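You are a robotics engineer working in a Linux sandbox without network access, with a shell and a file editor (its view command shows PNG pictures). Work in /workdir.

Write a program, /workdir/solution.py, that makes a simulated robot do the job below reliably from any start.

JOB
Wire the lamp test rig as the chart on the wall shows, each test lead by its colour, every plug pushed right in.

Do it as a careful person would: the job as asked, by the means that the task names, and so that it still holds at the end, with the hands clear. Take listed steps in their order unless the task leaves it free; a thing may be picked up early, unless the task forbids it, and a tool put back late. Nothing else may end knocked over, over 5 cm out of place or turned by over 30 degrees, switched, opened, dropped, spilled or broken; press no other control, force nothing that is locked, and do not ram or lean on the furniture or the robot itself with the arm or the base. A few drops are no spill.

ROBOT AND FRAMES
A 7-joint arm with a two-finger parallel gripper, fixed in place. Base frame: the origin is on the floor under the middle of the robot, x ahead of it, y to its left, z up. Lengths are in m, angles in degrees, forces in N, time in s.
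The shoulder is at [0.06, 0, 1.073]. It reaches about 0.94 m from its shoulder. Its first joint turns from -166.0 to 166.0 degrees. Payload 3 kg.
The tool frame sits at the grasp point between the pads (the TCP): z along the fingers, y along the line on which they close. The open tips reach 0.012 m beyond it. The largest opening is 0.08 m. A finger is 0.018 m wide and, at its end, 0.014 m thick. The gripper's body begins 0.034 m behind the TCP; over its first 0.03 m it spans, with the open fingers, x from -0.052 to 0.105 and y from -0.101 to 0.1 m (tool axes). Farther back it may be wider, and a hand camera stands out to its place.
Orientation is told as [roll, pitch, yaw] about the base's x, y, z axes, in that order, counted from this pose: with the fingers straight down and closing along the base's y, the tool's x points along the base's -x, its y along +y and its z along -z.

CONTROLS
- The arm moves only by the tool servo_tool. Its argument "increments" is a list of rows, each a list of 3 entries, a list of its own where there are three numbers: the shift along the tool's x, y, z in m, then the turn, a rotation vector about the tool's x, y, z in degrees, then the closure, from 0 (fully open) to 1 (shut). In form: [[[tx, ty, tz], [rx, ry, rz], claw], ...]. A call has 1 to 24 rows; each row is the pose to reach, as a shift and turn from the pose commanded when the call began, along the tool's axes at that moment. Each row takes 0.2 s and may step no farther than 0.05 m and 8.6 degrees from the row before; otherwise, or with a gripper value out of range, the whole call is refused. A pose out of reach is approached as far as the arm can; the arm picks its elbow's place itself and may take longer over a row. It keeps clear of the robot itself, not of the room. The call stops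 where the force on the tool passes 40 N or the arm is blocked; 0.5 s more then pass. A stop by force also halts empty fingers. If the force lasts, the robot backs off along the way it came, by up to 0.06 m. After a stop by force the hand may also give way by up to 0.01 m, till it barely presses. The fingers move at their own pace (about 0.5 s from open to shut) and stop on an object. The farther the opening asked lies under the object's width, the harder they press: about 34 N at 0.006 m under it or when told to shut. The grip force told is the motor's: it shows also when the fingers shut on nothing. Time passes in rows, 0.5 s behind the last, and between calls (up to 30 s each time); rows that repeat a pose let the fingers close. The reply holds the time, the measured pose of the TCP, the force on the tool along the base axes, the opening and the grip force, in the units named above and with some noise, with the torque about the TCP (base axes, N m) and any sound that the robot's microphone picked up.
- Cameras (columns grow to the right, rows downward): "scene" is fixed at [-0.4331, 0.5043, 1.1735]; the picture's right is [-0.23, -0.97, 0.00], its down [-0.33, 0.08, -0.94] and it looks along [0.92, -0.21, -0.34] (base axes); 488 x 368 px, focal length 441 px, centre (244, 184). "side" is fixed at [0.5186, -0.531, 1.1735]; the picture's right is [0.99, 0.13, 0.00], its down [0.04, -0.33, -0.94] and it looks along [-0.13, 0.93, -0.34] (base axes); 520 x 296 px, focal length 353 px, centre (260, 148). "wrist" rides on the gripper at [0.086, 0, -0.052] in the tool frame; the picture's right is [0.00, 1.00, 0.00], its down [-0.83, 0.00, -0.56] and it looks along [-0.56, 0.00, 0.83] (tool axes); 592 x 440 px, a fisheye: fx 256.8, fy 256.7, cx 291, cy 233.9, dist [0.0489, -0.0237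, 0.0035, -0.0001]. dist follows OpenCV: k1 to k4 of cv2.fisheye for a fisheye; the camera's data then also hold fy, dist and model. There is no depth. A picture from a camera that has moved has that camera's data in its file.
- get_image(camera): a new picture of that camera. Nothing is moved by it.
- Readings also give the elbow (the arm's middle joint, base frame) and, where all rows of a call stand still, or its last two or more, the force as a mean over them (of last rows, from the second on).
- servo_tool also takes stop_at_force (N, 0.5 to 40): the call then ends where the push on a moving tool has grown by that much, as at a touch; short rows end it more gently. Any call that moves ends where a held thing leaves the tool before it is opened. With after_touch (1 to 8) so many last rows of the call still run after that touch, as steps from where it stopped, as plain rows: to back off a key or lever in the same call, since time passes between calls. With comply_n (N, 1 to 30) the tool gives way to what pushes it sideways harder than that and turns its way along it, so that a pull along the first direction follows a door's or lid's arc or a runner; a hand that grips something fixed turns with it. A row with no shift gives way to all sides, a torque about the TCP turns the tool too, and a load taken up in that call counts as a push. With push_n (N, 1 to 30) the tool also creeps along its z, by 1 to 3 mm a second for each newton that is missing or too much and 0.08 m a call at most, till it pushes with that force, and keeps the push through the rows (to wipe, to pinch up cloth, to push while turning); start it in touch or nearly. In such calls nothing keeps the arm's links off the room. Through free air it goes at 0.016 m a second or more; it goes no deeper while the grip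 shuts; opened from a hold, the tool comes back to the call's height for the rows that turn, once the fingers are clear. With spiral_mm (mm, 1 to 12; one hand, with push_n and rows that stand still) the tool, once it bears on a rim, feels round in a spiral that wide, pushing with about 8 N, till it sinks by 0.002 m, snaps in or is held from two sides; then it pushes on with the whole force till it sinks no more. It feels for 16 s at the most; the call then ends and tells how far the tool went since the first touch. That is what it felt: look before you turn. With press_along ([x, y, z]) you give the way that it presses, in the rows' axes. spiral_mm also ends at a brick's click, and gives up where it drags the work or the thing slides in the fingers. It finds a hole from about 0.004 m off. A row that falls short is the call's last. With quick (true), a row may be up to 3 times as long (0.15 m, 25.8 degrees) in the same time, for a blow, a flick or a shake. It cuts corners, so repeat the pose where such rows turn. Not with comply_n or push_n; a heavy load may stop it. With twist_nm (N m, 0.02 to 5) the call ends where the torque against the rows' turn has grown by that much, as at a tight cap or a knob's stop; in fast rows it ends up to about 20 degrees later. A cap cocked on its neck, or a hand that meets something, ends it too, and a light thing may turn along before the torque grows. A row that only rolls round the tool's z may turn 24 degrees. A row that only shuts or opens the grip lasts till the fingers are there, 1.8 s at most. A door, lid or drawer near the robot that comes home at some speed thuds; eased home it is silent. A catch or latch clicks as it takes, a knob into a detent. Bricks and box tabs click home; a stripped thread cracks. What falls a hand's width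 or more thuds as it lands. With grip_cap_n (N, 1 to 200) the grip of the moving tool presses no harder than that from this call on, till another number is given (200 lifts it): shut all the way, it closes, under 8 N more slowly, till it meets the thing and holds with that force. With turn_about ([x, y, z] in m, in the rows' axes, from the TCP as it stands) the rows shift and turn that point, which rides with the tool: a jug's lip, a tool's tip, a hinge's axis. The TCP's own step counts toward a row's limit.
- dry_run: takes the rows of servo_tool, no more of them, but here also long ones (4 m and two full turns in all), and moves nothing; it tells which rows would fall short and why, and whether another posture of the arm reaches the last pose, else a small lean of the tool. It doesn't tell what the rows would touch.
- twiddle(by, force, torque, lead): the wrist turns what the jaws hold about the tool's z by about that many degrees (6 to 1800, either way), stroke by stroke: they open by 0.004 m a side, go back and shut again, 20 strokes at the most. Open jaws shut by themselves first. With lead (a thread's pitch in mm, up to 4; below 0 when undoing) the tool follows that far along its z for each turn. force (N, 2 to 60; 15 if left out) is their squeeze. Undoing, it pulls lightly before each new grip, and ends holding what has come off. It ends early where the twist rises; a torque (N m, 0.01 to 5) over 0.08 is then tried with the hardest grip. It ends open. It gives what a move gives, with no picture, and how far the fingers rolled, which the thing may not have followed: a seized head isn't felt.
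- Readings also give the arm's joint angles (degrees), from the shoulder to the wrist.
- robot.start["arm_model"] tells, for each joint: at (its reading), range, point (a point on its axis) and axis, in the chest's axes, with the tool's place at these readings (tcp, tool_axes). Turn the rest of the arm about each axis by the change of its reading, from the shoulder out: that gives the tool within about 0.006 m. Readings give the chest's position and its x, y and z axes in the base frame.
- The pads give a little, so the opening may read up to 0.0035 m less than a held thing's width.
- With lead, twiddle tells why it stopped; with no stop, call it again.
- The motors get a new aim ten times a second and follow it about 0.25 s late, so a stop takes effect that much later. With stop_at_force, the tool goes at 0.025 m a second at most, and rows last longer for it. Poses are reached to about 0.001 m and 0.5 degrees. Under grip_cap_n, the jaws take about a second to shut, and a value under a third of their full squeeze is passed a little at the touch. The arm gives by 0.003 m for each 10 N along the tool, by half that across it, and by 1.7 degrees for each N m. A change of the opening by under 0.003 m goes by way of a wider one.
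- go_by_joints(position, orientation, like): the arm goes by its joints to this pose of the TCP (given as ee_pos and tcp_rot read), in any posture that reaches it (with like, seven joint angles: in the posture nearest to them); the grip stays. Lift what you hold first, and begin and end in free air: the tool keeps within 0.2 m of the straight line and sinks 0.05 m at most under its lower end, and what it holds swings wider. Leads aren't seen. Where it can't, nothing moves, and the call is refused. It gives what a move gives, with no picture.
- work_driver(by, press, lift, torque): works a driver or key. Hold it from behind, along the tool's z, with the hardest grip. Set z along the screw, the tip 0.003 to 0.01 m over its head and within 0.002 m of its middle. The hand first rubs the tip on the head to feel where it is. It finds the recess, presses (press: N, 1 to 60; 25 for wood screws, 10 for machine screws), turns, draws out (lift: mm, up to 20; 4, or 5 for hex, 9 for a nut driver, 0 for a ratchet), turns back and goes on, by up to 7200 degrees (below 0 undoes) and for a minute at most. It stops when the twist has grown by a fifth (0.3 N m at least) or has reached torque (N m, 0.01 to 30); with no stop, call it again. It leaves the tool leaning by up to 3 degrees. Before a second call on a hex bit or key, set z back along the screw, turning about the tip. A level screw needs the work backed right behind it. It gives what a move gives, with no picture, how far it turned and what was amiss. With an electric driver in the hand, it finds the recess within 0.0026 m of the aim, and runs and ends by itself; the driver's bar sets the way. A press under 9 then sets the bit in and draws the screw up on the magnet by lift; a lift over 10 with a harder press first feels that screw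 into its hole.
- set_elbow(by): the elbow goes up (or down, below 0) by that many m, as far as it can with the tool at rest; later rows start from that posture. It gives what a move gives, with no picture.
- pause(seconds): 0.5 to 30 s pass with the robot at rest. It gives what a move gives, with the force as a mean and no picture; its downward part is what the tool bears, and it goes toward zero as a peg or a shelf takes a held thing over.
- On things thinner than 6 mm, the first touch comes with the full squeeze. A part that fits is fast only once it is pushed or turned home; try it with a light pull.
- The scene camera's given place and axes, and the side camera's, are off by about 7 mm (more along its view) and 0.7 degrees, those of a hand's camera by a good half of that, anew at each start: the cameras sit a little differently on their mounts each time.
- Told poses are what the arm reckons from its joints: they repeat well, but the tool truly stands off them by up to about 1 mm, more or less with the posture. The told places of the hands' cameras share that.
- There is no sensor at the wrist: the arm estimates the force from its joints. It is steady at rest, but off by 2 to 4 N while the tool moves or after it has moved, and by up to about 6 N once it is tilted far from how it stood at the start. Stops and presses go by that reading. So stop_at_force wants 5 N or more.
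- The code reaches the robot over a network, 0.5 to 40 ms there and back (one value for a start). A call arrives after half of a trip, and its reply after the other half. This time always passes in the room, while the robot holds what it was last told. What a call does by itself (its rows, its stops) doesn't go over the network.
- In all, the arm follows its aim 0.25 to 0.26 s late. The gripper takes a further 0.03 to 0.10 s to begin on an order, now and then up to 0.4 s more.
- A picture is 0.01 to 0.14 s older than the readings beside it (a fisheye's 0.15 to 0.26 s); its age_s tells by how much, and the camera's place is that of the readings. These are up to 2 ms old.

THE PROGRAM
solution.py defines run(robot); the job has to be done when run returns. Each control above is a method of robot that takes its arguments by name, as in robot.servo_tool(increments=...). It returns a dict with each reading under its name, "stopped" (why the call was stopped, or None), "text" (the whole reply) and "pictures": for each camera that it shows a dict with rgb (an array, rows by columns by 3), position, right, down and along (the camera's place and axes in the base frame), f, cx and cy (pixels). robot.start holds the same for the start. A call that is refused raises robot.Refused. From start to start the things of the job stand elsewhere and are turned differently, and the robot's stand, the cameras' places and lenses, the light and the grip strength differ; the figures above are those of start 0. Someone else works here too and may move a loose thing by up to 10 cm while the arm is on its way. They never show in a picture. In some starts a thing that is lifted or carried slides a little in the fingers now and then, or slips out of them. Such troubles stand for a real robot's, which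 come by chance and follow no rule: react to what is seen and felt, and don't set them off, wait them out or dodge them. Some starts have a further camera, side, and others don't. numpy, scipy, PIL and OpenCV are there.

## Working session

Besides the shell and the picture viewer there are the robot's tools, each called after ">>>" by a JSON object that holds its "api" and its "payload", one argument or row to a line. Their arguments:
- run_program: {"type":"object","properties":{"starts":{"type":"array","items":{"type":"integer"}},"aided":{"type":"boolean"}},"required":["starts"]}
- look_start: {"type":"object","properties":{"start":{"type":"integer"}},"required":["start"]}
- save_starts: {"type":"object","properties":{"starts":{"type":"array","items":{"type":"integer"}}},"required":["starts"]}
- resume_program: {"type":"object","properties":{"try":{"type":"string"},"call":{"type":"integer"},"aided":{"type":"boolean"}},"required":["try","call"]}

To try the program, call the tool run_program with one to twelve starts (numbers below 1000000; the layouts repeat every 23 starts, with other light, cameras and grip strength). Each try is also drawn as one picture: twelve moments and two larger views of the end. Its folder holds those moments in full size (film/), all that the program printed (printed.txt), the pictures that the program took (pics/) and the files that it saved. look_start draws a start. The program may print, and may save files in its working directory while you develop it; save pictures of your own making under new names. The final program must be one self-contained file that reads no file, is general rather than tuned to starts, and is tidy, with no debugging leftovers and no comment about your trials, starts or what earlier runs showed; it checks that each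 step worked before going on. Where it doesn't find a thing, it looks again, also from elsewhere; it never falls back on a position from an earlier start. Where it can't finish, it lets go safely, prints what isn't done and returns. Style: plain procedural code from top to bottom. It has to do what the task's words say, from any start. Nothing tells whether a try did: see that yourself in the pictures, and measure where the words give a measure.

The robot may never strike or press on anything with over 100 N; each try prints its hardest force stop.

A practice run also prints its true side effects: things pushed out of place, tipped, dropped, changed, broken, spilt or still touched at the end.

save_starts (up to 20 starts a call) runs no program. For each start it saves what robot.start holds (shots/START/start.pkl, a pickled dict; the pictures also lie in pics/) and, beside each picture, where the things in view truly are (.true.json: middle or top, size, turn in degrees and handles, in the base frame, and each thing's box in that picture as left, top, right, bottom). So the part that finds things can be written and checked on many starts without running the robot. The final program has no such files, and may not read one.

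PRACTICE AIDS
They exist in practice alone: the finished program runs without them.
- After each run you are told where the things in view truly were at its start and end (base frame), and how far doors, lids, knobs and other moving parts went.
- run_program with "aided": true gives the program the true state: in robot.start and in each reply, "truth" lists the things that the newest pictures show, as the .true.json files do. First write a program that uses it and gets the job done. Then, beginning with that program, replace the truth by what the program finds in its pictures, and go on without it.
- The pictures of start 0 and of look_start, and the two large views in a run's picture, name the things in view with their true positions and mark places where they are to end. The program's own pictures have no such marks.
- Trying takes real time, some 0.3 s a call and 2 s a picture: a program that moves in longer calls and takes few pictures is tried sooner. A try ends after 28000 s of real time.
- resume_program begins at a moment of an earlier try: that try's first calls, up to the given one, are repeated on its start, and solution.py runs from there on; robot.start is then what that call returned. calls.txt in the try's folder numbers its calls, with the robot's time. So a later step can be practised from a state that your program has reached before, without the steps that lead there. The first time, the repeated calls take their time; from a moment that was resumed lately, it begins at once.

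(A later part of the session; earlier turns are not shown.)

```bash
cd /workdir; mkdir -p dev; cat > dev/base.py <<'E'
import numpy as np, cv2, pickle
from scipy.spatial.transform import Rotation as Rot

R0 = np.diag([-1.0, 1.0, -1.0])
def rot_of(r): return Rot.from_euler('xyz', r['tcp_rot'], degrees=True).as_matrix() @ R0
def euler_of(R): return Rot.from_matrix(R @ R0).as_euler('xyz', degrees=True)
def tool_rot(heading, tilt, cam_front=False):
    """fingers lean toward heading by tilt"""
    h = np.radians(heading); t = np.radians(tilt)
    d = np.array([np.cos(h), np.sin(h), 0]); up = np.array([0, 0, 1.0])
    z = np.sin(t) * d - np.cos(t) * up
    x = np.cos(t) * d + np.sin(t) * up
    if not cam_front: x = -x
    return np.column_stack([x, np.cross(z, x), z])

class Arm:
    def __init__(s, robot):
        s.robot = robot; s.r = robot.start; s.claw = 0.0; s.log = []
    @property
    def p(s): return np.array(s.r['ee_pos'])
    @property
    def R(s): return rot_of(s.r)
    def move(s, p, R=None, step=0.04, turn=7.0, hold=1, **kw):
        R = s.R if R is None else R
        while True:
            d = s.R.T @ (np.array(p) - s.p); w = Rot.from_matrix(s.R.T @ R).as_rotvec(degrees=True)
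            n = max(1, int(np.ceil(max(np.linalg.norm(d) / step, np.linalg.norm(w) / turn))))
            m = min(n, 24 - hold)
            rows = [[list(d * k / n), list(w * k / n), s.claw] for k in range(1, m + 1)]
            if m == n: rows += [rows[-1]] * hold
            s.r = s.robot.servo_tool(increments=rows, **kw)
            if s.r['stopped']: print('stopped', s.r['stopped'])
            if m == n or s.r['stopped']: return s.r
    def grip(s, claw, n=3, **kw):
        s.claw = claw
        s.r = s.robot.servo_tool(increments=[[[0, 0, 0], [0, 0, 0], claw]] * n, **kw)
        return s.r
    def look(s, cam='wrist'):
        r = s.robot.get_image(camera=cam)
        s.log.append(r)
        return r
    def save(s, name='log.pkl'):
        pickle.dump(s.log, open(name, 'wb'))
E
cat dev/base.py > solution.py; cat >> solution.py <<'E'

def run(robot):
    a = Arm(robot)
    H = 42
    d = np.array([np.cos(np.radians(H)), np.sin(np.radians(H)), 0]); l = np.array([-d[1], d[0], 0])
    c = np.array([0.42, 0.36, 0.74])
    up = np.array([0,0,1.0])
    r = a.move(c - 0.05*d + 0.3*up, tool_rot(H, 0)); print(r['text']); print(list(r['pictures']))
    r = a.look(); print(r['text'])
    for y in [0.25, 0.1, -0.1, -0.25]:
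        a.move(c + y*l + 0.16*up, tool_rot(H, 10)); a.look(); print(a.r['ee_pos'], a.r['tcp_rot'], a.r['joint angles'])
    for y in [-0.25, -0.1, 0.1, 0.25]:
        a.move(c + y*l + 0.06*d + 0.07*up, tool_rot(H, 10)); a.look(); print(a.r['ee_pos'], a.r['tcp_rot'], a.r['joint angles'])
    a.look('scene'); a.look('side')
    a.move(c + 0.3*up, tool_rot(H, 35)); a.look()
    a.save()
E
```

```text
(no output)
```

>>> {"api": "run_program", "payload": {
  "starts": [0],
  "aided": true
}}

```text
start 0: the program ran to its end; ended at 18 s after 22 calls; force stops 1, the hardest at 40 N; side effects: none; picture: runs/004_start0/film.png
truly, at the start (base frame, m): red test lead middle [0.136, 0.529, 0.742]; red test plug middle [0.234, 0.603, 0.746], turned -77.0 degrees; red test plug middle [0.256, 0.505, 0.746], turned -77.0 degrees; black test lead middle [0.308, 0.335, 0.743]; black test plug middle [0.314, 0.498, 0.746], turned -45.0 degrees; black test plug middle [0.433, 0.377, 0.746], turned -45.0 degrees; yellow test lead middle [0.356, 0.168, 0.742]; yellow test plug middle [0.354, 0.29, 0.747], turned -23.0 degrees; yellow test plug middle [0.446, 0.251, 0.746], turned -23.0 degrees; blue test lead middle [0.457, 0.042, 0.741]; blue test plug middle [0.541, 0.13, 0.746], turned -68.0 degrees; blue test plug middle [0.579, 0.038, 0.746], turned -68.0 degrees
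truly, at the end (base frame, m): red test lead middle [0.136, 0.529, 0.742]; red test plug middle [0.234, 0.603, 0.746], turned -77.0 degrees; red test plug middle [0.256, 0.505, 0.746], turned -77.0 degrees; black test lead middle [0.308, 0.335, 0.743]; black test plug middle [0.314, 0.498, 0.746], turned -45.0 degrees; black test plug middle [0.433, 0.377, 0.746], turned -45.0 degrees; yellow test lead middle [0.356, 0.168, 0.742]; yellow test plug middle [0.354, 0.29, 0.747], turned -23.0 degrees; yellow test plug middle [0.446, 0.251, 0.746], turned -23.0 degrees; blue test lead middle [0.457, 0.042, 0.741]; blue test plug middle [0.541, 0.13, 0.746], turned -68.0 degrees; blue test plug middle [0.579, 0.038, 0.746], turned -68.0 degrees
time_s: 2.7
ee_pos: [0.3819, 0.3266, 1.0396]
tcp_rot: [-0.2, 0.2, 42.0]
contact_force: [0.0, 0.7, 0.7]
torque: [-0.14, 0.18, -0.02]
opening: 0.0799
grasp_force: 0.0
joint angles: [21.1, -14.1, 23.6, 137.9, 6.6, 55.6, -1.7]
elbow: [0.0438, 0.029, 1.398]
joints allow a turn about the tool's z of: [160.0, -210.0]
chest position: [0.0001, -0.0, 1.073]
chest axes: [[1.0, 0.0001, 0.0], [-0.0001, 1.0, 0.0], [0.0, 0.0, 1.0]]
[]
taken
[0.2537, 0.5467, 0.9014] [0.1, -10.0, 41.9] [39.3, 19.3, 31.2, 126.2, -28.4, 31.1, 50.1]
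[0.3532, 0.4342, 0.9001] [0.3, -10.1, 42.0] [23.2, 10.5, 31.4, 139.0, -18.7, 23.1, 28.3]
[0.4868, 0.2853, 0.9007] [-0.3, -10.0, 41.9] [5.3, 8.4, 27.4, 141.5, -6.8, 21.2, -3.7]
[0.5875, 0.1747, 0.899] [0.1, -10.1, 42.2] [-6.0, 14.5, 23.3, 132.8, -2.7, 24.8, -23.8]
[0.6313, 0.2143, 0.81] [0.0, -10.1, 42.2] [3.2, 32.9, 15.8, 120.0, -12.1, 19.4, -15.2]
[0.5324, 0.3265, 0.8104] [-0.3, -9.9, 41.6] [21.0, 28.2, 11.6, 127.8, -15.2, 15.2, 3.6]
[0.3975, 0.4743, 0.811] [0.4, -9.9, 42.2] [44.7, 28.7, 8.2, 126.0, -18.4, 16.4, 26.7]
stopped stopped in row 3: the force on the tool passed its limit at 40 N (the readings are from after the stop); the commanded pose is now the measured one
[0.3697, 0.5052, 0.8116] [0.7, -10.0, 42.0] [49.2, 29.7, 7.9, 123.8, -18.7, 17.7, 31.1]
```

View /workdir/runs/004_start0/film.png

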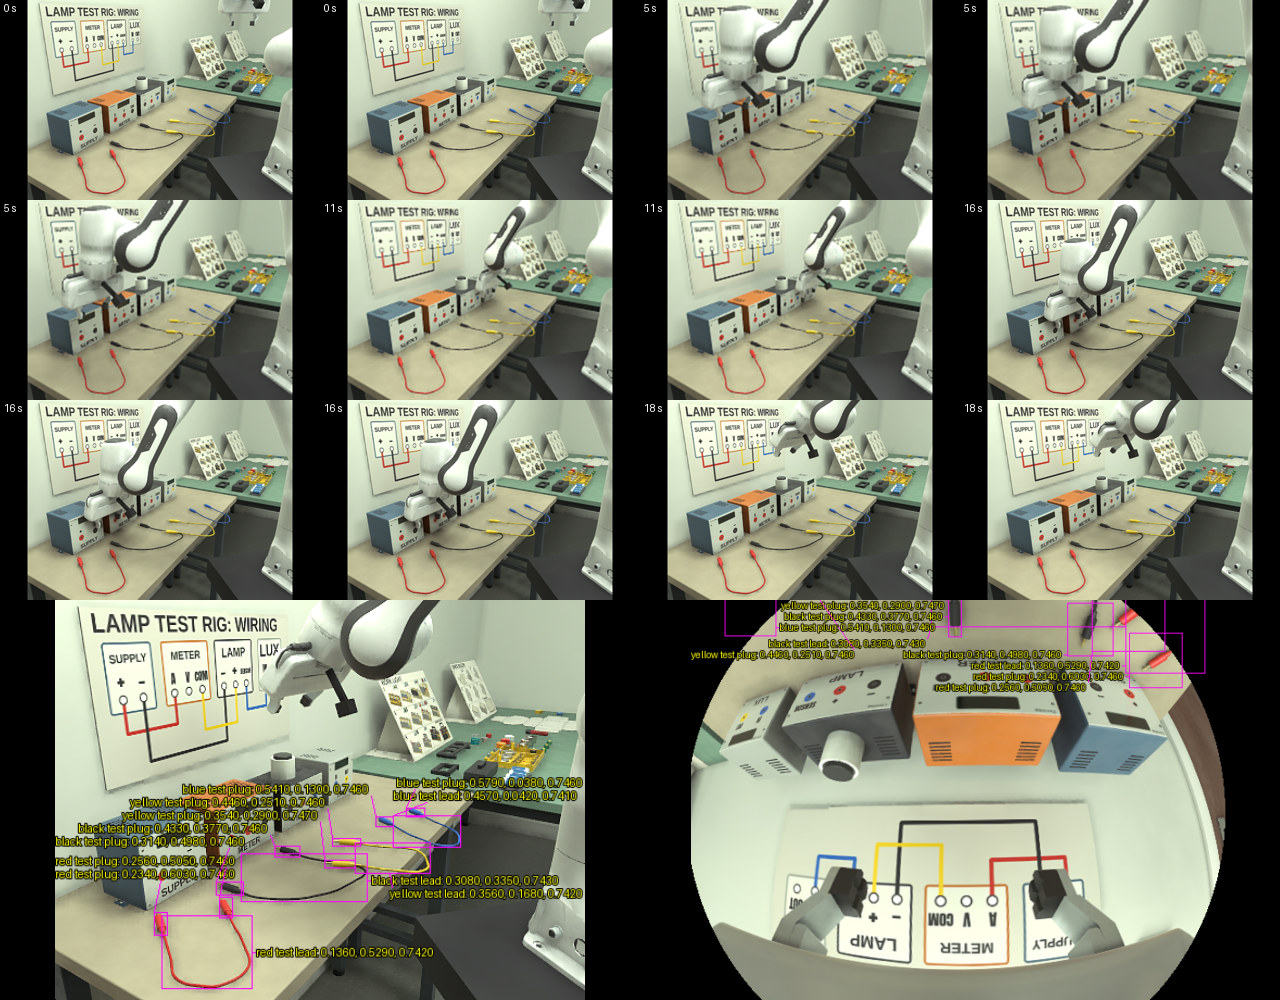

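```bash
cd /workdir; ls runs/004_start0 runs/004_start0/*/ | head -80; cat runs/004_start0/calls.txt | head -30
```

```text
runs/004_start0:
calls.txt
film
film.png
log.pkl
pics
printed.txt
solution.py

runs/004_start0/film/:
00_0s.png
01_0s.png
02_5s.png
03_5s.png
04_5s.png
05_11s.png
06_11s.png
07_16s.png
08_16s.png
09_16s.png
10_18s.png
11_18s.png

runs/004_start0/pics/:
000_scene.json
000_scene.png
000_side.json
000_side.png
000_wrist.json
000_wrist.png
002_wrist.json
002_wrist.png
005_wrist.json
005_wrist.png
007_wrist.json
007_wrist.png
009_wrist.json
009_wrist.png
011_wrist.json
011_wrist.png
014_wrist.json
014_wrist.png
016_wrist.json
016_wrist.png
018_wrist.json
018_wrist.png
020_wrist.json
020_wrist.png
021_scene.json
021_scene.png
022_side.json
022_side.png
024_wrist.json
024_wrist.png
1 2.7 s servo_tool
2 2.8 s get_image
3 5.1 s servo_tool
4 5.1 s get_image
5 6.6 s servo_tool
6 6.6 s get_image
7 8.5 s servo_tool
8 8.5 s get_image
9 10.0 s servo_tool
10 10.0 s get_image
11 11.4 s servo_tool
12 11.4 s get_image
13 12.9 s servo_tool
14 12.9 s get_image
15 14.8 s servo_tool
16 14.8 s get_image
17 15.8 s servo_tool
18 15.9 s get_image
19 15.9 s get_image
20 15.9 s get_image
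21 18.0 s servo_tool
22 18.0 s get_image
```

```bash
cd /workdir; cat > dev/tile.py <<'E'
import sys, cv2, numpy as np
def tile(ims, cols=2, out='view/t.png', labels=None):
    h=max(i.shape[0] for i in ims); w=max(i.shape[1] for i in ims)
    rows=(len(ims)+cols-1)//cols
    o=np.zeros((rows*h,cols*w,3),np.uint8)
    for k,i in enumerate(ims):
        i=i.copy()
        if labels: cv2.putText(i,str(labels[k]),(4,14),0,0.5,(0,0,255),1)
        o[k//cols*h:k//cols*h+i.shape[0],k%cols*w:k%cols*w+i.shape[1]]=i
    cv2.imwrite(out,o)
if __name__=='__main__':
    cols=int(sys.argv[1]); fs=sys.argv[2:]
    tile([cv2.rotate(cv2.imread(f),cv2.ROTATE_180) if 'wrist' in f else cv2.imread(f) for f in fs],cols,labels=[f.split('/')[-1] for f in fs])
E
python3 dev/tile.py 3 runs/004_start0/pics/0{02,05,07,09,11,14,16,18,20}_wrist.png
```

```text
(no output)
```

View /workdir/view/t.png

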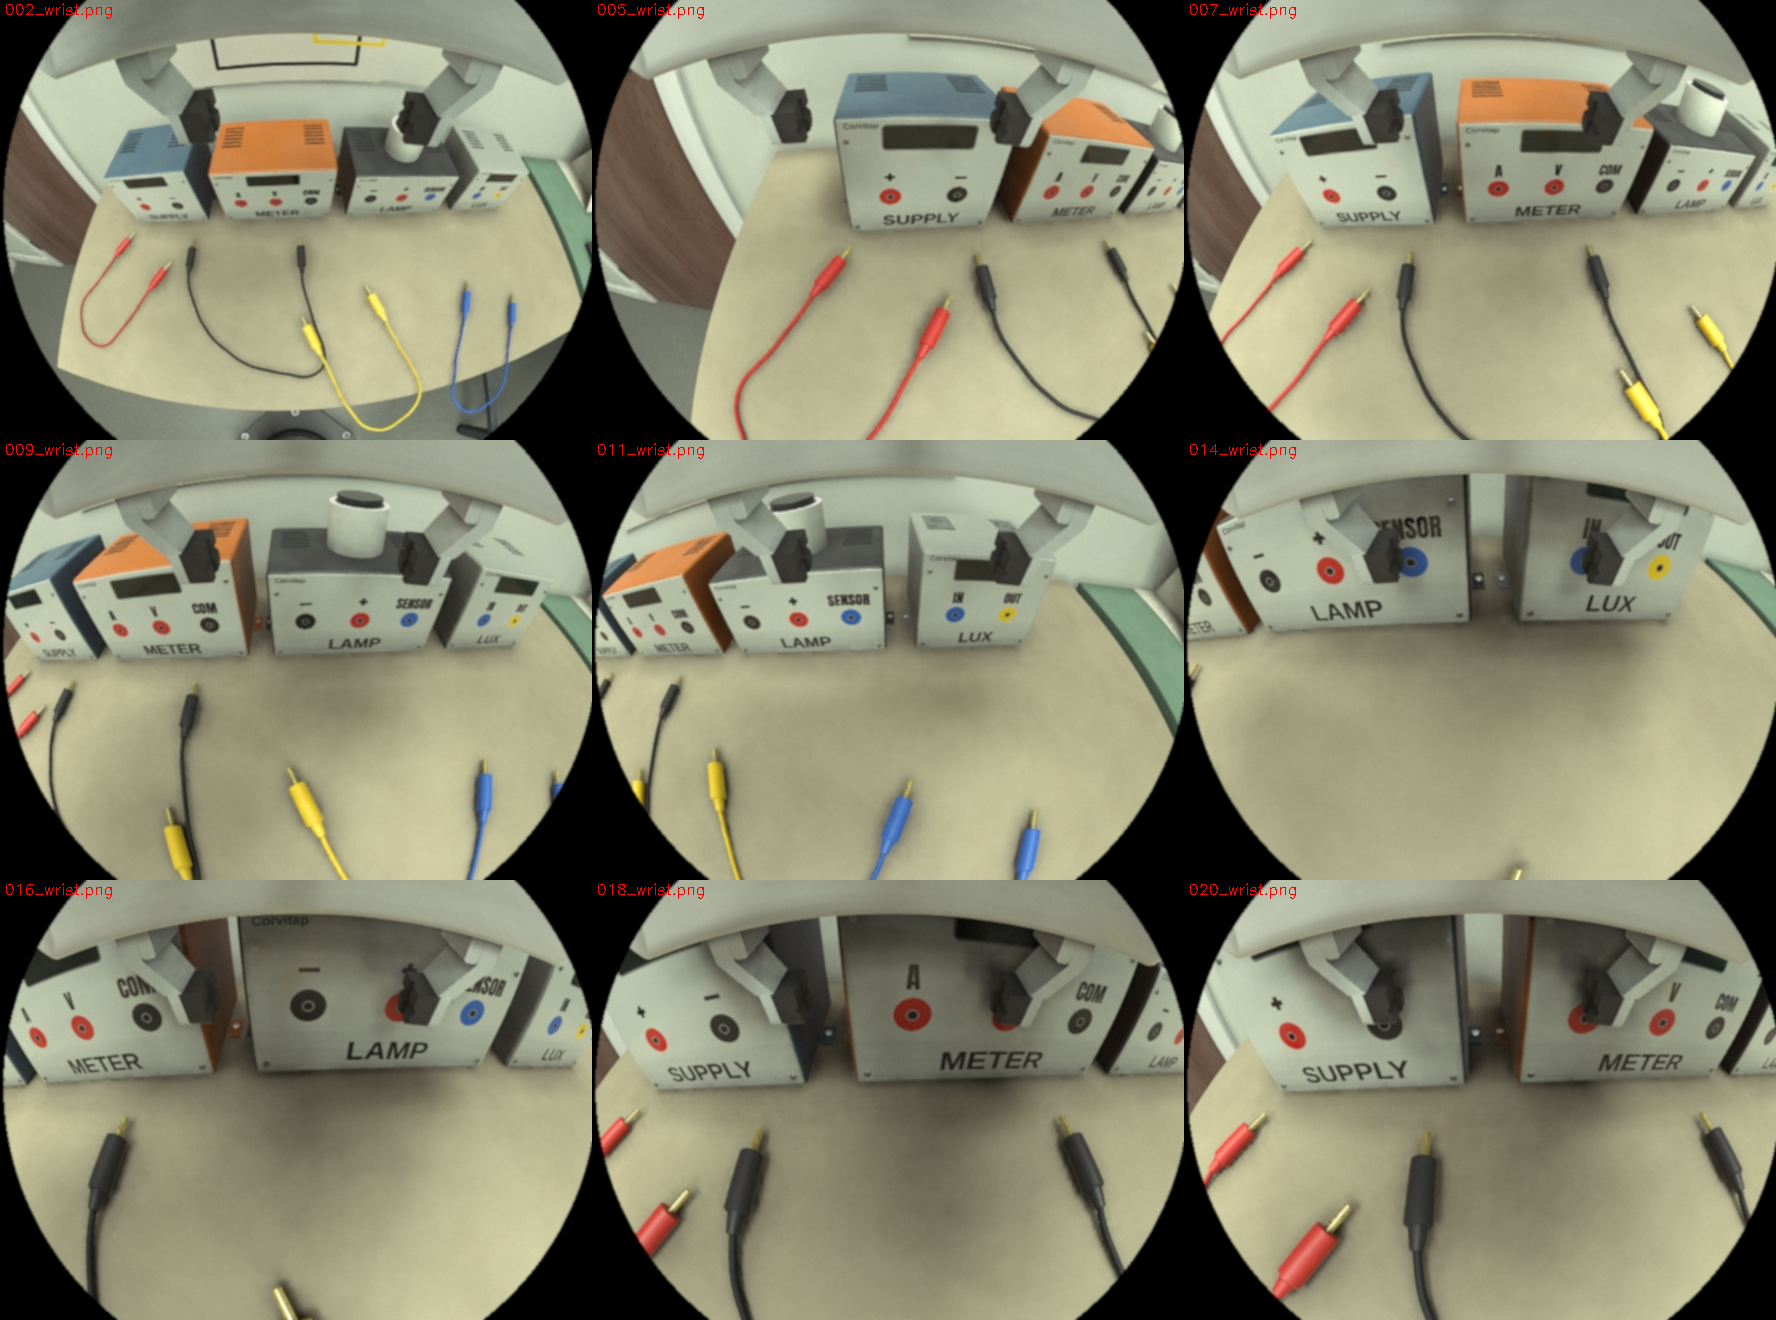

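```bash
cd /workdir; cat > dev/cam.py <<'E'
import numpy as np, cv2, json
def load(path):
    c=json.load(open(path+'.json')); c['rgb']=cv2.imread(path+'.png')[:,:,::-1].copy(); return c
def axes(c): return np.column_stack([c['right'],c['down'],c['along']])
def proj(c,P,C=None,A=None):
    C=np.array(c['position']) if C is None else C; A=axes(c) if A is None else A
    q=(np.asarray(P)-C)@A
    if 'dist' not in c: return np.stack([c['cx']+c['f']*q[...,0]/q[...,2],c['cy']+c['f']*q[...,1]/q[...,2]],-1)
    r=np.hypot(q[...,0],q[...,1]); t=np.arctan2(r,q[...,2]); k=c['dist']; t2=t*t
    s=t*(1+t2*(k[0]+t2*(k[1]+t2*(k[2]+t2*k[3]))))/np.maximum(r,1e-12)
    return np.stack([c['cx']+c['f']*s*q[...,0],c['cy']+c['fy']*s*q[...,1]],-1)
def ray(c,uv,A=None):
    A=axes(c) if A is None else A
    uv=np.asarray(uv,float)
    x=(uv[...,0]-c['cx'])/c['f']; y=(uv[...,1]-c['cy'])/c.get('fy',c['f'])
    if 'dist' not in c:
        q=np.stack([x,y,np.ones_like(x)],-1); q/=np.linalg.norm(q,axis=-1,keepdims=True); return q@A.T
    rd=np.hypot(x,y); t=rd.copy(); k=c['dist']
    for _ in range(8):
        t2=t*t; t=rd/(1+t2*(k[0]+t2*(k[1]+t2*(k[2]+t2*k[3]))))
    s=np.sin(t)/np.maximum(rd,1e-12)
    return np.stack([x*s,y*s,np.cos(t)],-1)@A.T
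def tri(obs):
    M=np.zeros((3,3)); b=np.zeros(3)
    for c,uv in obs:
        d=ray(c,uv); P=np.eye(3)-np.outer(d,d); M+=P; b+=P@np.array(c['position'])
    X=np.linalg.solve(M,b)
    return X,[np.linalg.norm(proj(c,X)-uv) for c,uv in obs]
E
cat > /tmp/a.py <<'E'
import sys; sys.path.insert(0,'dev')
from cam import *
ids=['002','005','007','009','011','014','016','018','020']
cs=[load(f'runs/004_start0/pics/{i}_wrist') for i in ids]
def o(x,y):
    k=int(y//440)*3+int(x//592); return cs[k],np.array([591-x%592,439-y%440],float)
pts={
'S+':[(145,206),(890,196),(1331,196),(656,1040),(1292,1036)],
'S-':[(177,205),(957,193),(1386,193),(724,1028)],
'MA':[(241,203),(1052,192),(1498,188),(121,630),(37,1037),(912,1014)],
'MV':[(275,202),(1087,191),(1554,186),(161,627),(82,1028),(1662,1022)],
'MC':[(311,201),(1117,190),(1604,186),(209,625),(147,1017),(1080,1021),(1714,1028)],
'L-':[(371,199),(1673,185),(305,621),(751,622),(1269,580),(308,1005)],
'L+':[(402,198),(1703,185),(359,620),(798,619),(1330,570)],
'LS':[(430,197),(1727,186),(409,619),(851,617),(1411,562),(472,1013)],
'XI':[(475,196),(485,620),(955,614),(555,1025)],
'XO':[(499,195),(514,620),(1008,614),(1659,567)],
'S_tl':[(835,117),(106,170)],
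'S_bl':[(850,231),(1323,225),(1286,1090),(657,1090)],
'S_br':[(983,226),(1434,222),(1465,1084),(805,1081)],
'M_tl':[(210,174),(1458,123),(75,580)],
'M_tr':[(336,170),(1653,120)],
'M_bl':[(218,220),(1464,222),(858,1082),(1521,1082),(111,661)],
'M_br':[(332,218),(1620,217),(247,656),(214,1072),(1091,1075)],
'L_tl':[(344,172),(268,572),(710,584)],
'L_tr':[(458,170),(884,565),(1755,150)],
'L_bl':[(346,216),(275,654),(727,655),(256,1072)],
'L_br':[(448,212),(430,650),(884,650),(1470,621),(480,1065)],
'X_tl':[(922,553),(465,560)],
'X_tr':[(1055,557),(551,565)],
'X_bl':[(919,647),(1519,620),(474,648)],
'X_br':[(1023,644),(1669,619),(521,646)],
'lamp':[(359,499),(796,500),(1706,86)],
}
H=np.radians(42);d=np.array([np.cos(H),np.sin(H),0]);l=np.array([-d[1],d[0],0]);c0=np.array([.42,.36,.74])
for k,v in pts.items():
    X,e=tri([o(*p) for p in v]); print(k,np.round(X,4),np.round([(X-c0)@d,(X-c0)@l,X[2]-.74],4),np.round(e,1))
E
python3 /tmp/a.py
```

```text
S+ [0.3037 0.5931 0.7827] [0.0695 0.2511 0.0427] [0.3 0.3 0.8 1.  0.1]
S- [0.3455 0.5501 0.7835] [0.0718 0.1912 0.0435] [0.3 0.8 0.8 1.5]
MA [0.4185 0.4774 0.7826] [0.0774 0.0882 0.0426] [0.8 0.7 0.3 1.3 1.3 4.3]
MV [0.4549 0.4406 0.7826] [0.0799 0.0365 0.0426] [1.  0.4 0.8 0.6 0.5 1.8]
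MC [0.4914 0.4035 0.7827] [ 0.0822 -0.0154  0.0427] [1.4 1.9 0.3 0.2 1.  2.9 2.4]
L- [0.5554 0.3386 0.7831] [ 0.0863 -0.1065  0.0431] [1.5 0.  1.  1.2 0.9 3.2]
L+ [0.5918 0.3011 0.7833] [ 0.0883 -0.1587  0.0433] [1.1 0.4 2.1 1.4 0.6]
LS [0.6279 0.2647 0.7831] [ 0.0908 -0.2099  0.0431] [0.9 1.5 1.4 1.7 0.5 4. ]
XI [0.6991 0.1946 0.782 ] [ 0.0967 -0.3096  0.042 ] [1.6 1.3 1.5 1.9]
XO [0.7373 0.1543 0.7835] [ 0.0981 -0.3651  0.0435] [1.6 1.4 1.4 3.4]
S_tl [0.2874 0.6365 0.8531] [0.0865 0.2942 0.1131] [3.1 1.5]
S_bl [0.2785 0.6242 0.7335] [ 0.0716  0.2911 -0.0065] [2.3 2.9 2.  2.9]
S_br [0.3724 0.5237 0.738 ] [ 0.0742  0.1535 -0.002 ] [2.2 1.9 0.2 2.6]
M_tl [0.3999 0.5021 0.8464] [0.0801 0.119  0.1064] [0.9 1.  1.3]
M_tr [0.5084 0.3818 0.8555] [ 0.0802 -0.043   0.1155] [2.9 4.3]
M_bl [0.3885 0.4962 0.7458] [0.0677 0.1223 0.0058] [5.5 2.5 4.8 2.  3.1]
M_br [0.511  0.3766 0.7416] [ 0.0787 -0.0485  0.0016] [2.6 0.7 1.9 2.7 3.1]
L_tl [0.5407 0.3789 0.824 ] [ 0.1023 -0.0667  0.084 ] [3.5 7.4 1.9]
L_tr [0.6563 0.2464 0.8365] [ 0.0996 -0.2426  0.0965] [1.7 3.5 1.7]
L_bl [0.5215 0.3509 0.7547] [ 0.0693 -0.0747  0.0147] [2.2 3.1 2.8 5.6]
L_br [0.6441 0.2346 0.7485] [ 0.0826 -0.2431  0.0085] [ 8.5  0.1  1.4  3.5 16.5]
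X_tl [0.7031 0.2413 0.8332] [ 0.131  -0.2777  0.0932] [3.1 2.7]
X_tr [0.7753 0.1361 0.853 ] [ 0.1142 -0.4041  0.113 ] [7.5 5.9]
X_bl [0.6389 0.195  0.7799] [ 0.0523 -0.2691  0.0399] [ 5.1 15.4  2.6]
X_br [0.7472 0.1291 0.7493] [ 0.0887 -0.3905  0.0093] [2.4 7.8 2.6]
lamp [0.6377 0.3443 0.8818] [ 0.1512 -0.1573  0.1418] [2.5 1.2 1.7]
```

```bash
cd /workdir; cat > /tmp/a.py <<'E'
import sys; sys.path.insert(0,'dev')
from cam import *
from tile import tile
def ortho(c,O,U,V,w,h,res):
    u,v=np.meshgrid((np.arange(w)-w/2)*res,(np.arange(h)-h/2)*res)
    P=O+u[...,None]*U+v[...,None]*V
    m=proj(c,P).astype(np.float32)
    im=cv2.remap(c['rgb'],m[...,0],m[...,1],cv2.INTER_CUBIC)[:,:,::-1].copy()
    for k in range(-10,11):
        x=int(w/2+k*0.01/res); cv2.line(im,(x,0),(x,12 if k else 30),(0,0,0),1); y=int(h/2+k*0.01/res); cv2.line(im,(0,y),(12 if k else 30,y),(0,0,0),1)
    return im
ims=[]
def D(a): a=np.radians(a); return np.array([np.cos(a),np.sin(a),0])
for i,P,yaw in [('020',[0.256,0.505,0.7465],13),('005',[0.256,0.505,0.7465],13),('018',[0.314,0.498,0.7465],45),('009',[0.446,0.251,0.7465],67),('011',[0.541,0.13,0.7465],22),('002',[0.541,0.13,0.7465],22)]:
    c=load(f'runs/004_start0/pics/{i}_wrist')
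    ims.append(ortho(c,np.array(P),D(yaw),D(yaw-90),500,200,0.0002))
for i,P in [('018',[0.4185,0.4774,0.7826]),('016',[0.5554,0.3386,0.7831])]:
    c=load(f'runs/004_start0/pics/{i}_wrist')
    ims.append(ortho(c,np.array(P),D(44.6-90),np.array([0,0,-1.]),500,200,0.0002))
tile(ims,2)
a=cv2.imread('runs/004_start0/pics/022_side.png'); b=cv2.imread('runs/004_start0/pics/021_scene.png')
tile([cv2.resize(a[20:220,170:370],None,fx=3,fy=3,interpolation=cv2.INTER_CUBIC),cv2.resize(b[100:300,60:260],None,fx=3,fy=3,interpolation=cv2.INTER_CUBIC)],2,'view/u.png')
E
python3 /tmp/a.py
```

```text
(no output)
```

View /workdir/view/t.png

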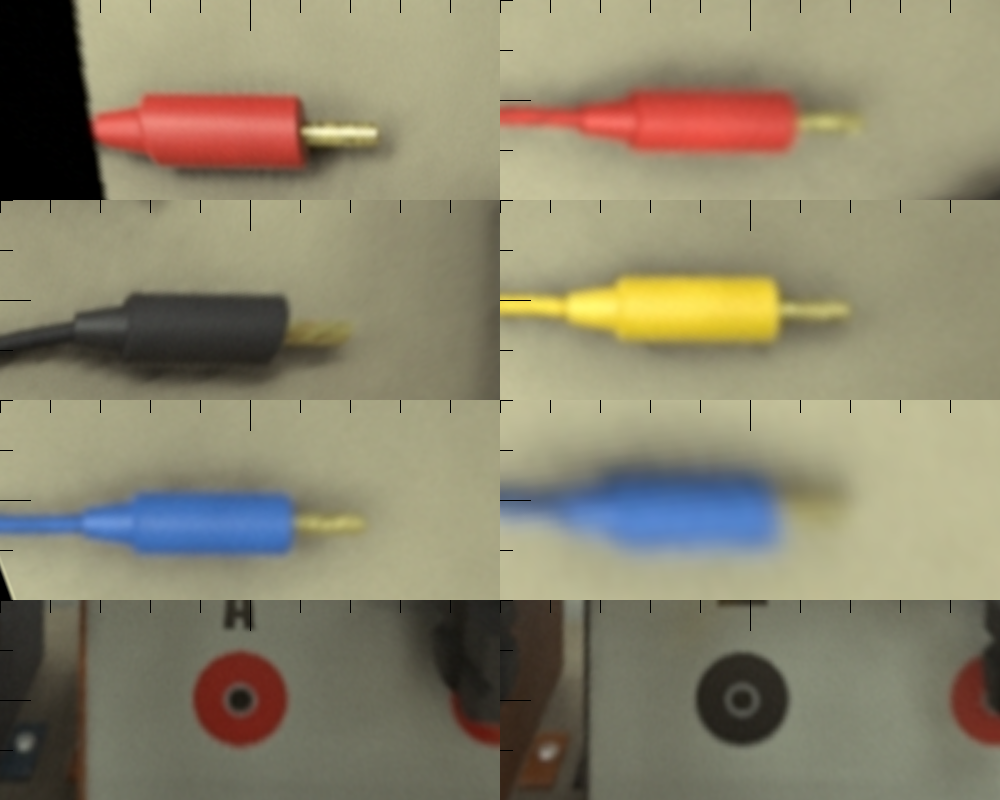

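View /workdir/view/u.png

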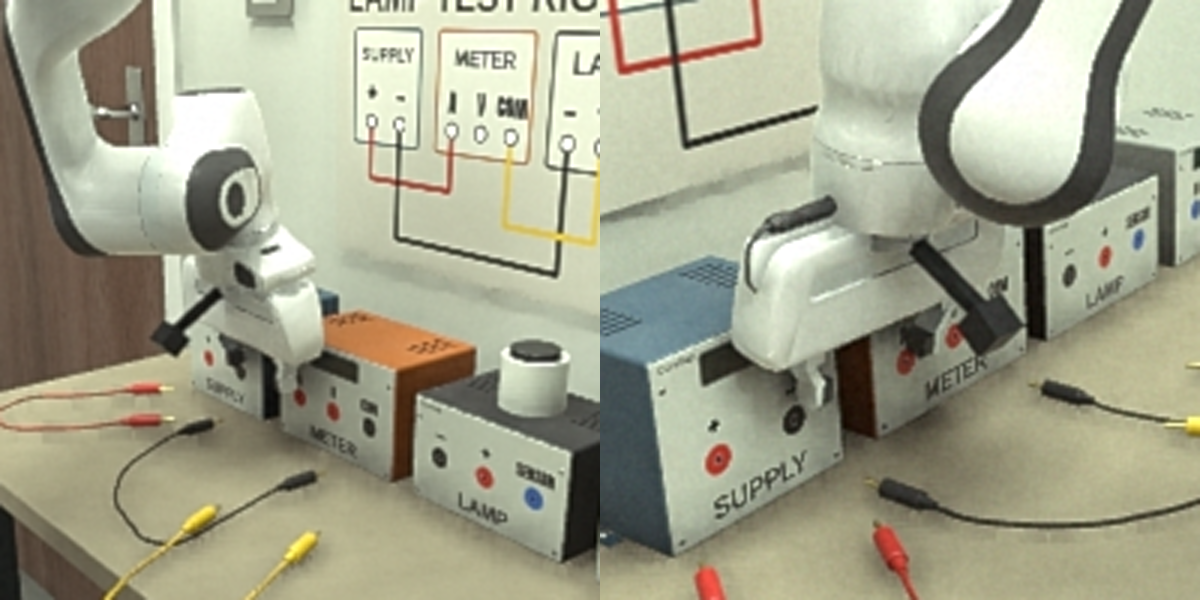

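```bash
cd /workdir; cat > /tmp/a.py <<'E'
import sys; sys.path.insert(0,'dev')
from cam import *
from tile import tile
ims=[cv2.resize(cv2.imread(f'shots/{i}/pics/000_wrist.png'),None,fx=.42,fy=.42,interpolation=cv2.INTER_AREA) for i in range(36)]
tile(ims,6,labels=list(range(36)))
print(set(json.dumps({k:v for k,v in json.load(open(f'shots/{i}/pics/000_wrist.json')).items() if k in('f','fy','cx','cy','dist')}) for i in range(40)))
E
python3 /tmp/a.py
```

```text
{'{"f": 256.8, "cx": 291.0, "cy": 233.9, "fy": 256.7, "dist": [0.0489, -0.0237, 0.0035, -0.0001]}'}
```

View /workdir/view/t.png

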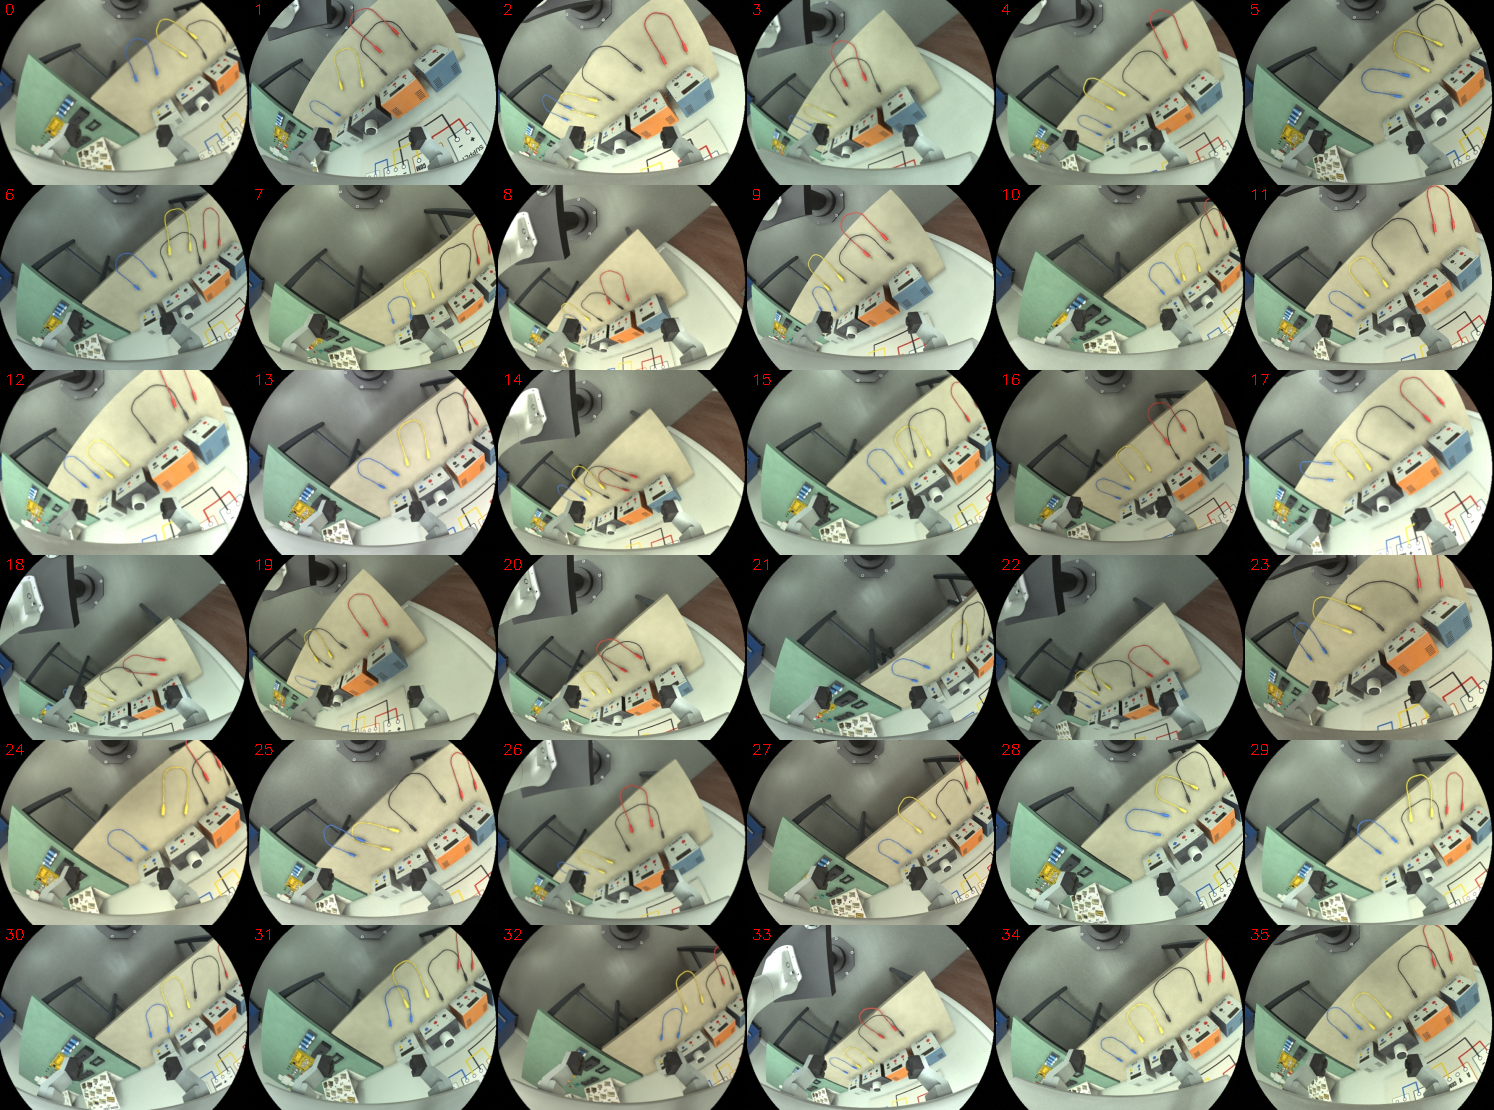

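```bash
cd /workdir; cat > /tmp/a.py <<'E'
import sys,pickle; sys.path.insert(0,'dev')
from cam import *
def orange(c):
    hsv=cv2.cvtColor(cv2.GaussianBlur(c['rgb'],(0,0),0.8),cv2.COLOR_RGB2HSV)
    m=((hsv[...,0]>=7)&(hsv[...,0]<=19)&(hsv[...,1]>125)&(hsv[...,2]>90)).astype(np.uint8)
    m=cv2.morphologyEx(m,cv2.MORPH_OPEN,np.ones((3,3),np.uint8))
    n,l,st,ce=cv2.connectedComponentsWithStats(m)
    if n<2: return None
    o=np.argsort(-st[1:,4])+1
    k=o[0]
    return ce[k],st[o[:2],4],np.median(hsv[l==k],0)
for i in range(40):
    s=pickle.load(open(f'shots/{i}/start.pkl','rb'))
    out=[];obs=[]
    for n,c in s['pictures'].items():
        r=orange(c)
        if r is None: out.append('none'); continue
        d=ray(c,r[0]); C=np.array(c['position']); P=C+d*(0.84-C[2])/d[2]
        out.append(f"{P[:2].round(2)} {r[1]} {r[2].astype(int)}"); obs.append((c,r[0]))
    print(i,' | '.join(out),tri(obs)[0].round(2))
E
python3 /tmp/a.py
```

```text
0 [0.54 0.49] [1300   42] [ 13 161 229] | [0.5  0.48] [2167] [ 14 170 227] | [0.5  0.54] [625] [ 13 159 220] [0.5  0.49 0.85]
1 [0.48 0.53] [2204   51] [ 14 166 208] | [0.45 0.52] [4882   29] [ 14 159 194] | [0.48 0.57] [500] [ 14 139 204] [0.47 0.52 0.85]
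2 [0.62 0.46] [1400   37] [ 14 157 202] | [0.6  0.46] [3995   36] [ 14 165 246] | [0.61 0.5 ] [491] [ 13 161 169] [0.6  0.46 0.85]
3 [0.65 0.48] [1482   37] [ 13 149 202] | [0.56 0.48] [2640   15] [ 15 160 195] | [0.57 0.55] [605] [ 13 149 216] [0.57 0.49 0.85]
4 [0.56 0.61] [1416] [ 13 167 214] | [0.57 0.62] [2601] [ 14 169 208] | [0.58 0.72] [547] [ 14 154 198] [0.56 0.61 0.86]
5 [0.51 0.49] [944  16] [ 15 144 208] | [0.5 0.5] [2824] [ 14 168 202] | [0.5  0.57] [597] [ 14 150 213] [0.5  0.49 0.85]
6 [0.6  0.47] [1793] [ 14 167 223] | [0.6  0.45] [2055] [ 14 162 203] | [0.63 0.47] [1134   26] [ 14 161 212] [0.61 0.46 0.84]
7 [0.69 0.56] [1249   46] [ 14 153 229] | [0.65 0.58] [1311   39] [ 14 165 221] | [0.62 0.59] [667] [ 14 157 213] [0.63 0.56 0.85]
8 [0.63 0.47] [1434   53] [ 14 156 239] | [0.58 0.49] [1643] [ 13 169 249] | [0.57 0.54] [627] [ 14 153 211] [0.58 0.49 0.85]
9 [0.6  0.53] [1385] [ 14 154 141] | [0.6  0.52] [3002   25] [ 14 163 206] | [0.62 0.58] [748] [ 14 147 202] [0.61 0.53 0.85]
10 [0.57 0.55] [2339   43] [ 14 169 220] | [0.57 0.56] [1451] [ 14 167 218] | [0.57 0.58] [759] [ 14 155 206] [0.57 0.55 0.85]
11 [0.63 0.53] [974  21] [ 14 151 249] | [0.61 0.53] [3225   37] [ 14 171 226] | [0.61 0.6 ] [605] [ 13 152 218] [0.61 0.53 0.85]
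12 [0.54 0.6 ] [1362] [ 14 169 229] | [0.53 0.59] [4698   39] [ 15 161 254] | [0.54 0.6 ] [922  24] [ 13 162 226] [0.54 0.6  0.84]
13 [0.59 0.49] [1728] [ 14 167 225] | [0.58 0.49] [2157    9] [ 13 163 250] | [0.57 0.53] [616] [ 13 154 217] [0.58 0.49 0.85]
14 [0.57 0.49] [1844] [ 15 165 207] | [0.58 0.49] [1795   27] [ 14 169 240] | [0.61 0.47] [880  29] [ 14 150 211] [0.57 0.49 0.85]
15 [0.64 0.51] [1276] [ 13 166 195] | [0.64 0.49] [2320] [ 14 166 239] | [0.66 0.49] [972  36] [ 13 161 218] [0.64 0.49 0.85]
16 [0.68 0.47] [2280] [ 13 177 218] | [0.67 0.45] [2069] [ 14 176 186] | [0.68 0.53] [763] [ 13 164 226] [0.68 0.47 0.84]
17 [0.62 0.46] [1472   33] [ 14 156 219] | [0.61 0.46] [4253   40] [ 14 164 254] | [0.6  0.53] [527] [ 14 153 240] [0.6  0.46 0.85]
18 [0.63 0.56] [1669] [ 13 166 219] | [0.65 0.57] [1070] [ 14 157 226] | [0.66 0.57] [818   9] [ 14 151 225] [0.63 0.56 0.85]
19 [0.63 0.42] [1776] [ 14 162 217] | [0.64 0.42] [2563   30] [ 14 171 213] | [0.69 0.42] [816  15] [ 14 162 218] [0.62 0.42 0.86]
20 [0.66 0.55] [1173   46] [ 13 157 223] | [0.62 0.53] [1628   35] [ 14 164 242] | [0.6  0.57] [692  73] [ 12 167 225] [0.61 0.53 0.85]
21 [0.57 0.63] [1396   24] [ 14 153 239] | [0.59 0.63] [774  30] [ 14 155 222] | [0.56 0.68] [526] [ 14 152 195] [0.57 0.63 0.85]
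22 [0.63 0.57] [1921] [ 14 169 249] | [0.67 0.57] [1319] [ 14 159 186] | [0.65 0.56] [1073] [ 14 160 200] [0.64 0.56 0.85]
23 [0.56 0.53] [1276] [ 14 161 228] | [0.49 0.49] [6002   51] [ 13 173 211] | [0.49 0.5 ] [482] [ 14 144 200] [0.49 0.5  0.85]
24 [0.48 0.52] [1853] [ 14 167 199] | [0.46 0.52] [2918    9] [ 13 172 243] | [0.47 0.53] [641] [ 14 155 214] [0.47 0.52 0.84]
25 [0.64 0.43] [1211   30] [ 14 152 221] | [0.6  0.46] [2725] [ 13 169 245] | [0.59 0.47] [669  87] [ 14 166 217] [0.6  0.45 0.85]
26 [0.6  0.49] [1586   16] [ 14 158 222] | [0.59 0.48] [1647   30] [ 14 168 215] | [0.56 0.51] [650  32] [ 14 157 209] [0.57 0.48 0.85]
27 [0.56 0.63] [1559] [ 14 177 133] | [0.57 0.64] [1600] [ 13 172 223] | [0.57 0.65] [722  61] [ 14 162 213] [0.57 0.63 0.85]
28 [0.5  0.48] [1478   38] [ 14 165 215] | [0.51 0.5 ] [2295] [ 14 164 234] | [0.5  0.52] [901] [ 13 165 225] [0.5  0.48 0.85]
29 [0.61 0.46] [2201] [ 14 166 222] | [0.61 0.46] [1922] [ 14 165 249] | [0.6  0.48] [805] [ 14 157 219] [0.6  0.46 0.85]
30 [0.64 0.55] [1750] [ 13 163 209] | [0.64 0.57] [1656] [ 14 161 220] | [0.63 0.6 ] [760] [ 13 163 201] [0.63 0.54 0.86]
31 [0.57 0.51] [1406] [ 14 151 194] | [0.57 0.48] [2286] [ 14 162 217] | [0.55 0.52] [613  72] [ 14 151 209] [0.57 0.5  0.84]
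32 [0.61 0.56] [1675] [ 14 169 205] | [0.61 0.55] [1328] [ 13 170 202] | [0.65 0.54] [673  21] [ 14 159 224] [0.61 0.53 0.85]
33 [0.55 0.56] [1522] [ 14 160 217] | [0.61 0.54] [902] [ 14 161 249] | [0.58 0.62] [666] [ 14 146 213] [0.57 0.54 0.86]
34 [0.6  0.52] [2385] [ 13 166 212] | [0.6  0.53] [2024] [ 14 164 243] | [0.6  0.54] [762  20] [ 14 154 246] [0.6  0.53 0.84]
35 [0.53 0.58] [1391] [ 14 168 209] | [0.53 0.6 ] [3553   44] [ 14 170 218] | [0.57 0.61] [848  32] [ 14 165 213] [0.53 0.59 0.85]
36 [0.62 0.49] [1589   30] [ 13 163 225] | [0.56 0.49] [5517   51] [ 13 172 248] | [0.58 0.53] [652] [ 15 148 236] [0.58 0.5  0.85]
37 [0.56 0.51] [1332    9] [ 14 163 111] | [0.56 0.48] [3552   27] [ 15 162 178] | [0.56 0.52] [746] [ 14 159 184] [0.56 0.49 0.85]
38 [0.65 0.49] [1340] [ 14 164 180] | [0.64 0.49] [2167   22] [ 14 159 221] | [0.71 0.5 ] [665  12] [ 14 146 224] [0.64 0.49 0.85]
39 [0.73 0.46] [1450   21] [ 14 160 220] | [0.67 0.45] [2606] [ 14 170 225] | [0.67 0.48] [579  24] [ 13 156 189] [0.67 0.45 0.85]
```

```bash
cd /workdir; cat dev/base.py dev/cam.py > solution.py; cat >> solution.py <<'E'
def orange(c):
    hsv=cv2.cvtColor(cv2.GaussianBlur(c['rgb'],(0,0),0.8),cv2.COLOR_RGB2HSV)
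    m=((hsv[...,0]>=7)&(hsv[...,0]<=19)&(hsv[...,1]>125)&(hsv[...,2]>90)).astype(np.uint8)
    m=cv2.morphologyEx(m,cv2.MORPH_OPEN,np.ones((3,3),np.uint8))
    n,l,st,ce=cv2.connectedComponentsWithStats(m)
    return ce[np.argmax(st[1:,4])+1]
def run(robot):
    a = Arm(robot)
    M=tri([(c,orange(c)) for c in robot.start['pictures'].values()])[0]
    H=np.degrees(np.arctan2(M[1],M[0]))
    d = np.array([np.cos(np.radians(H)), np.sin(np.radians(H)), 0]); l = np.array([-d[1], d[0], 0]); up = np.array([0,0,1.0])
    print(M,H)
    a.claw=1.0
    a.move(M - 0.2*d -0.06*l + 0.17*up, tool_rot(H, 5),hold=2); a.look()
    a.move(M - 0.27*d -0.06*l + 0.2*up, tool_rot(H, 50),hold=2); a.look()
    a.claw=0.0
    a.move(M - 0.25*d -0.06*l + 0.25*up, tool_rot(H, 40),hold=2); a.look()
    a.save()
E
```

```text
(no output)
```

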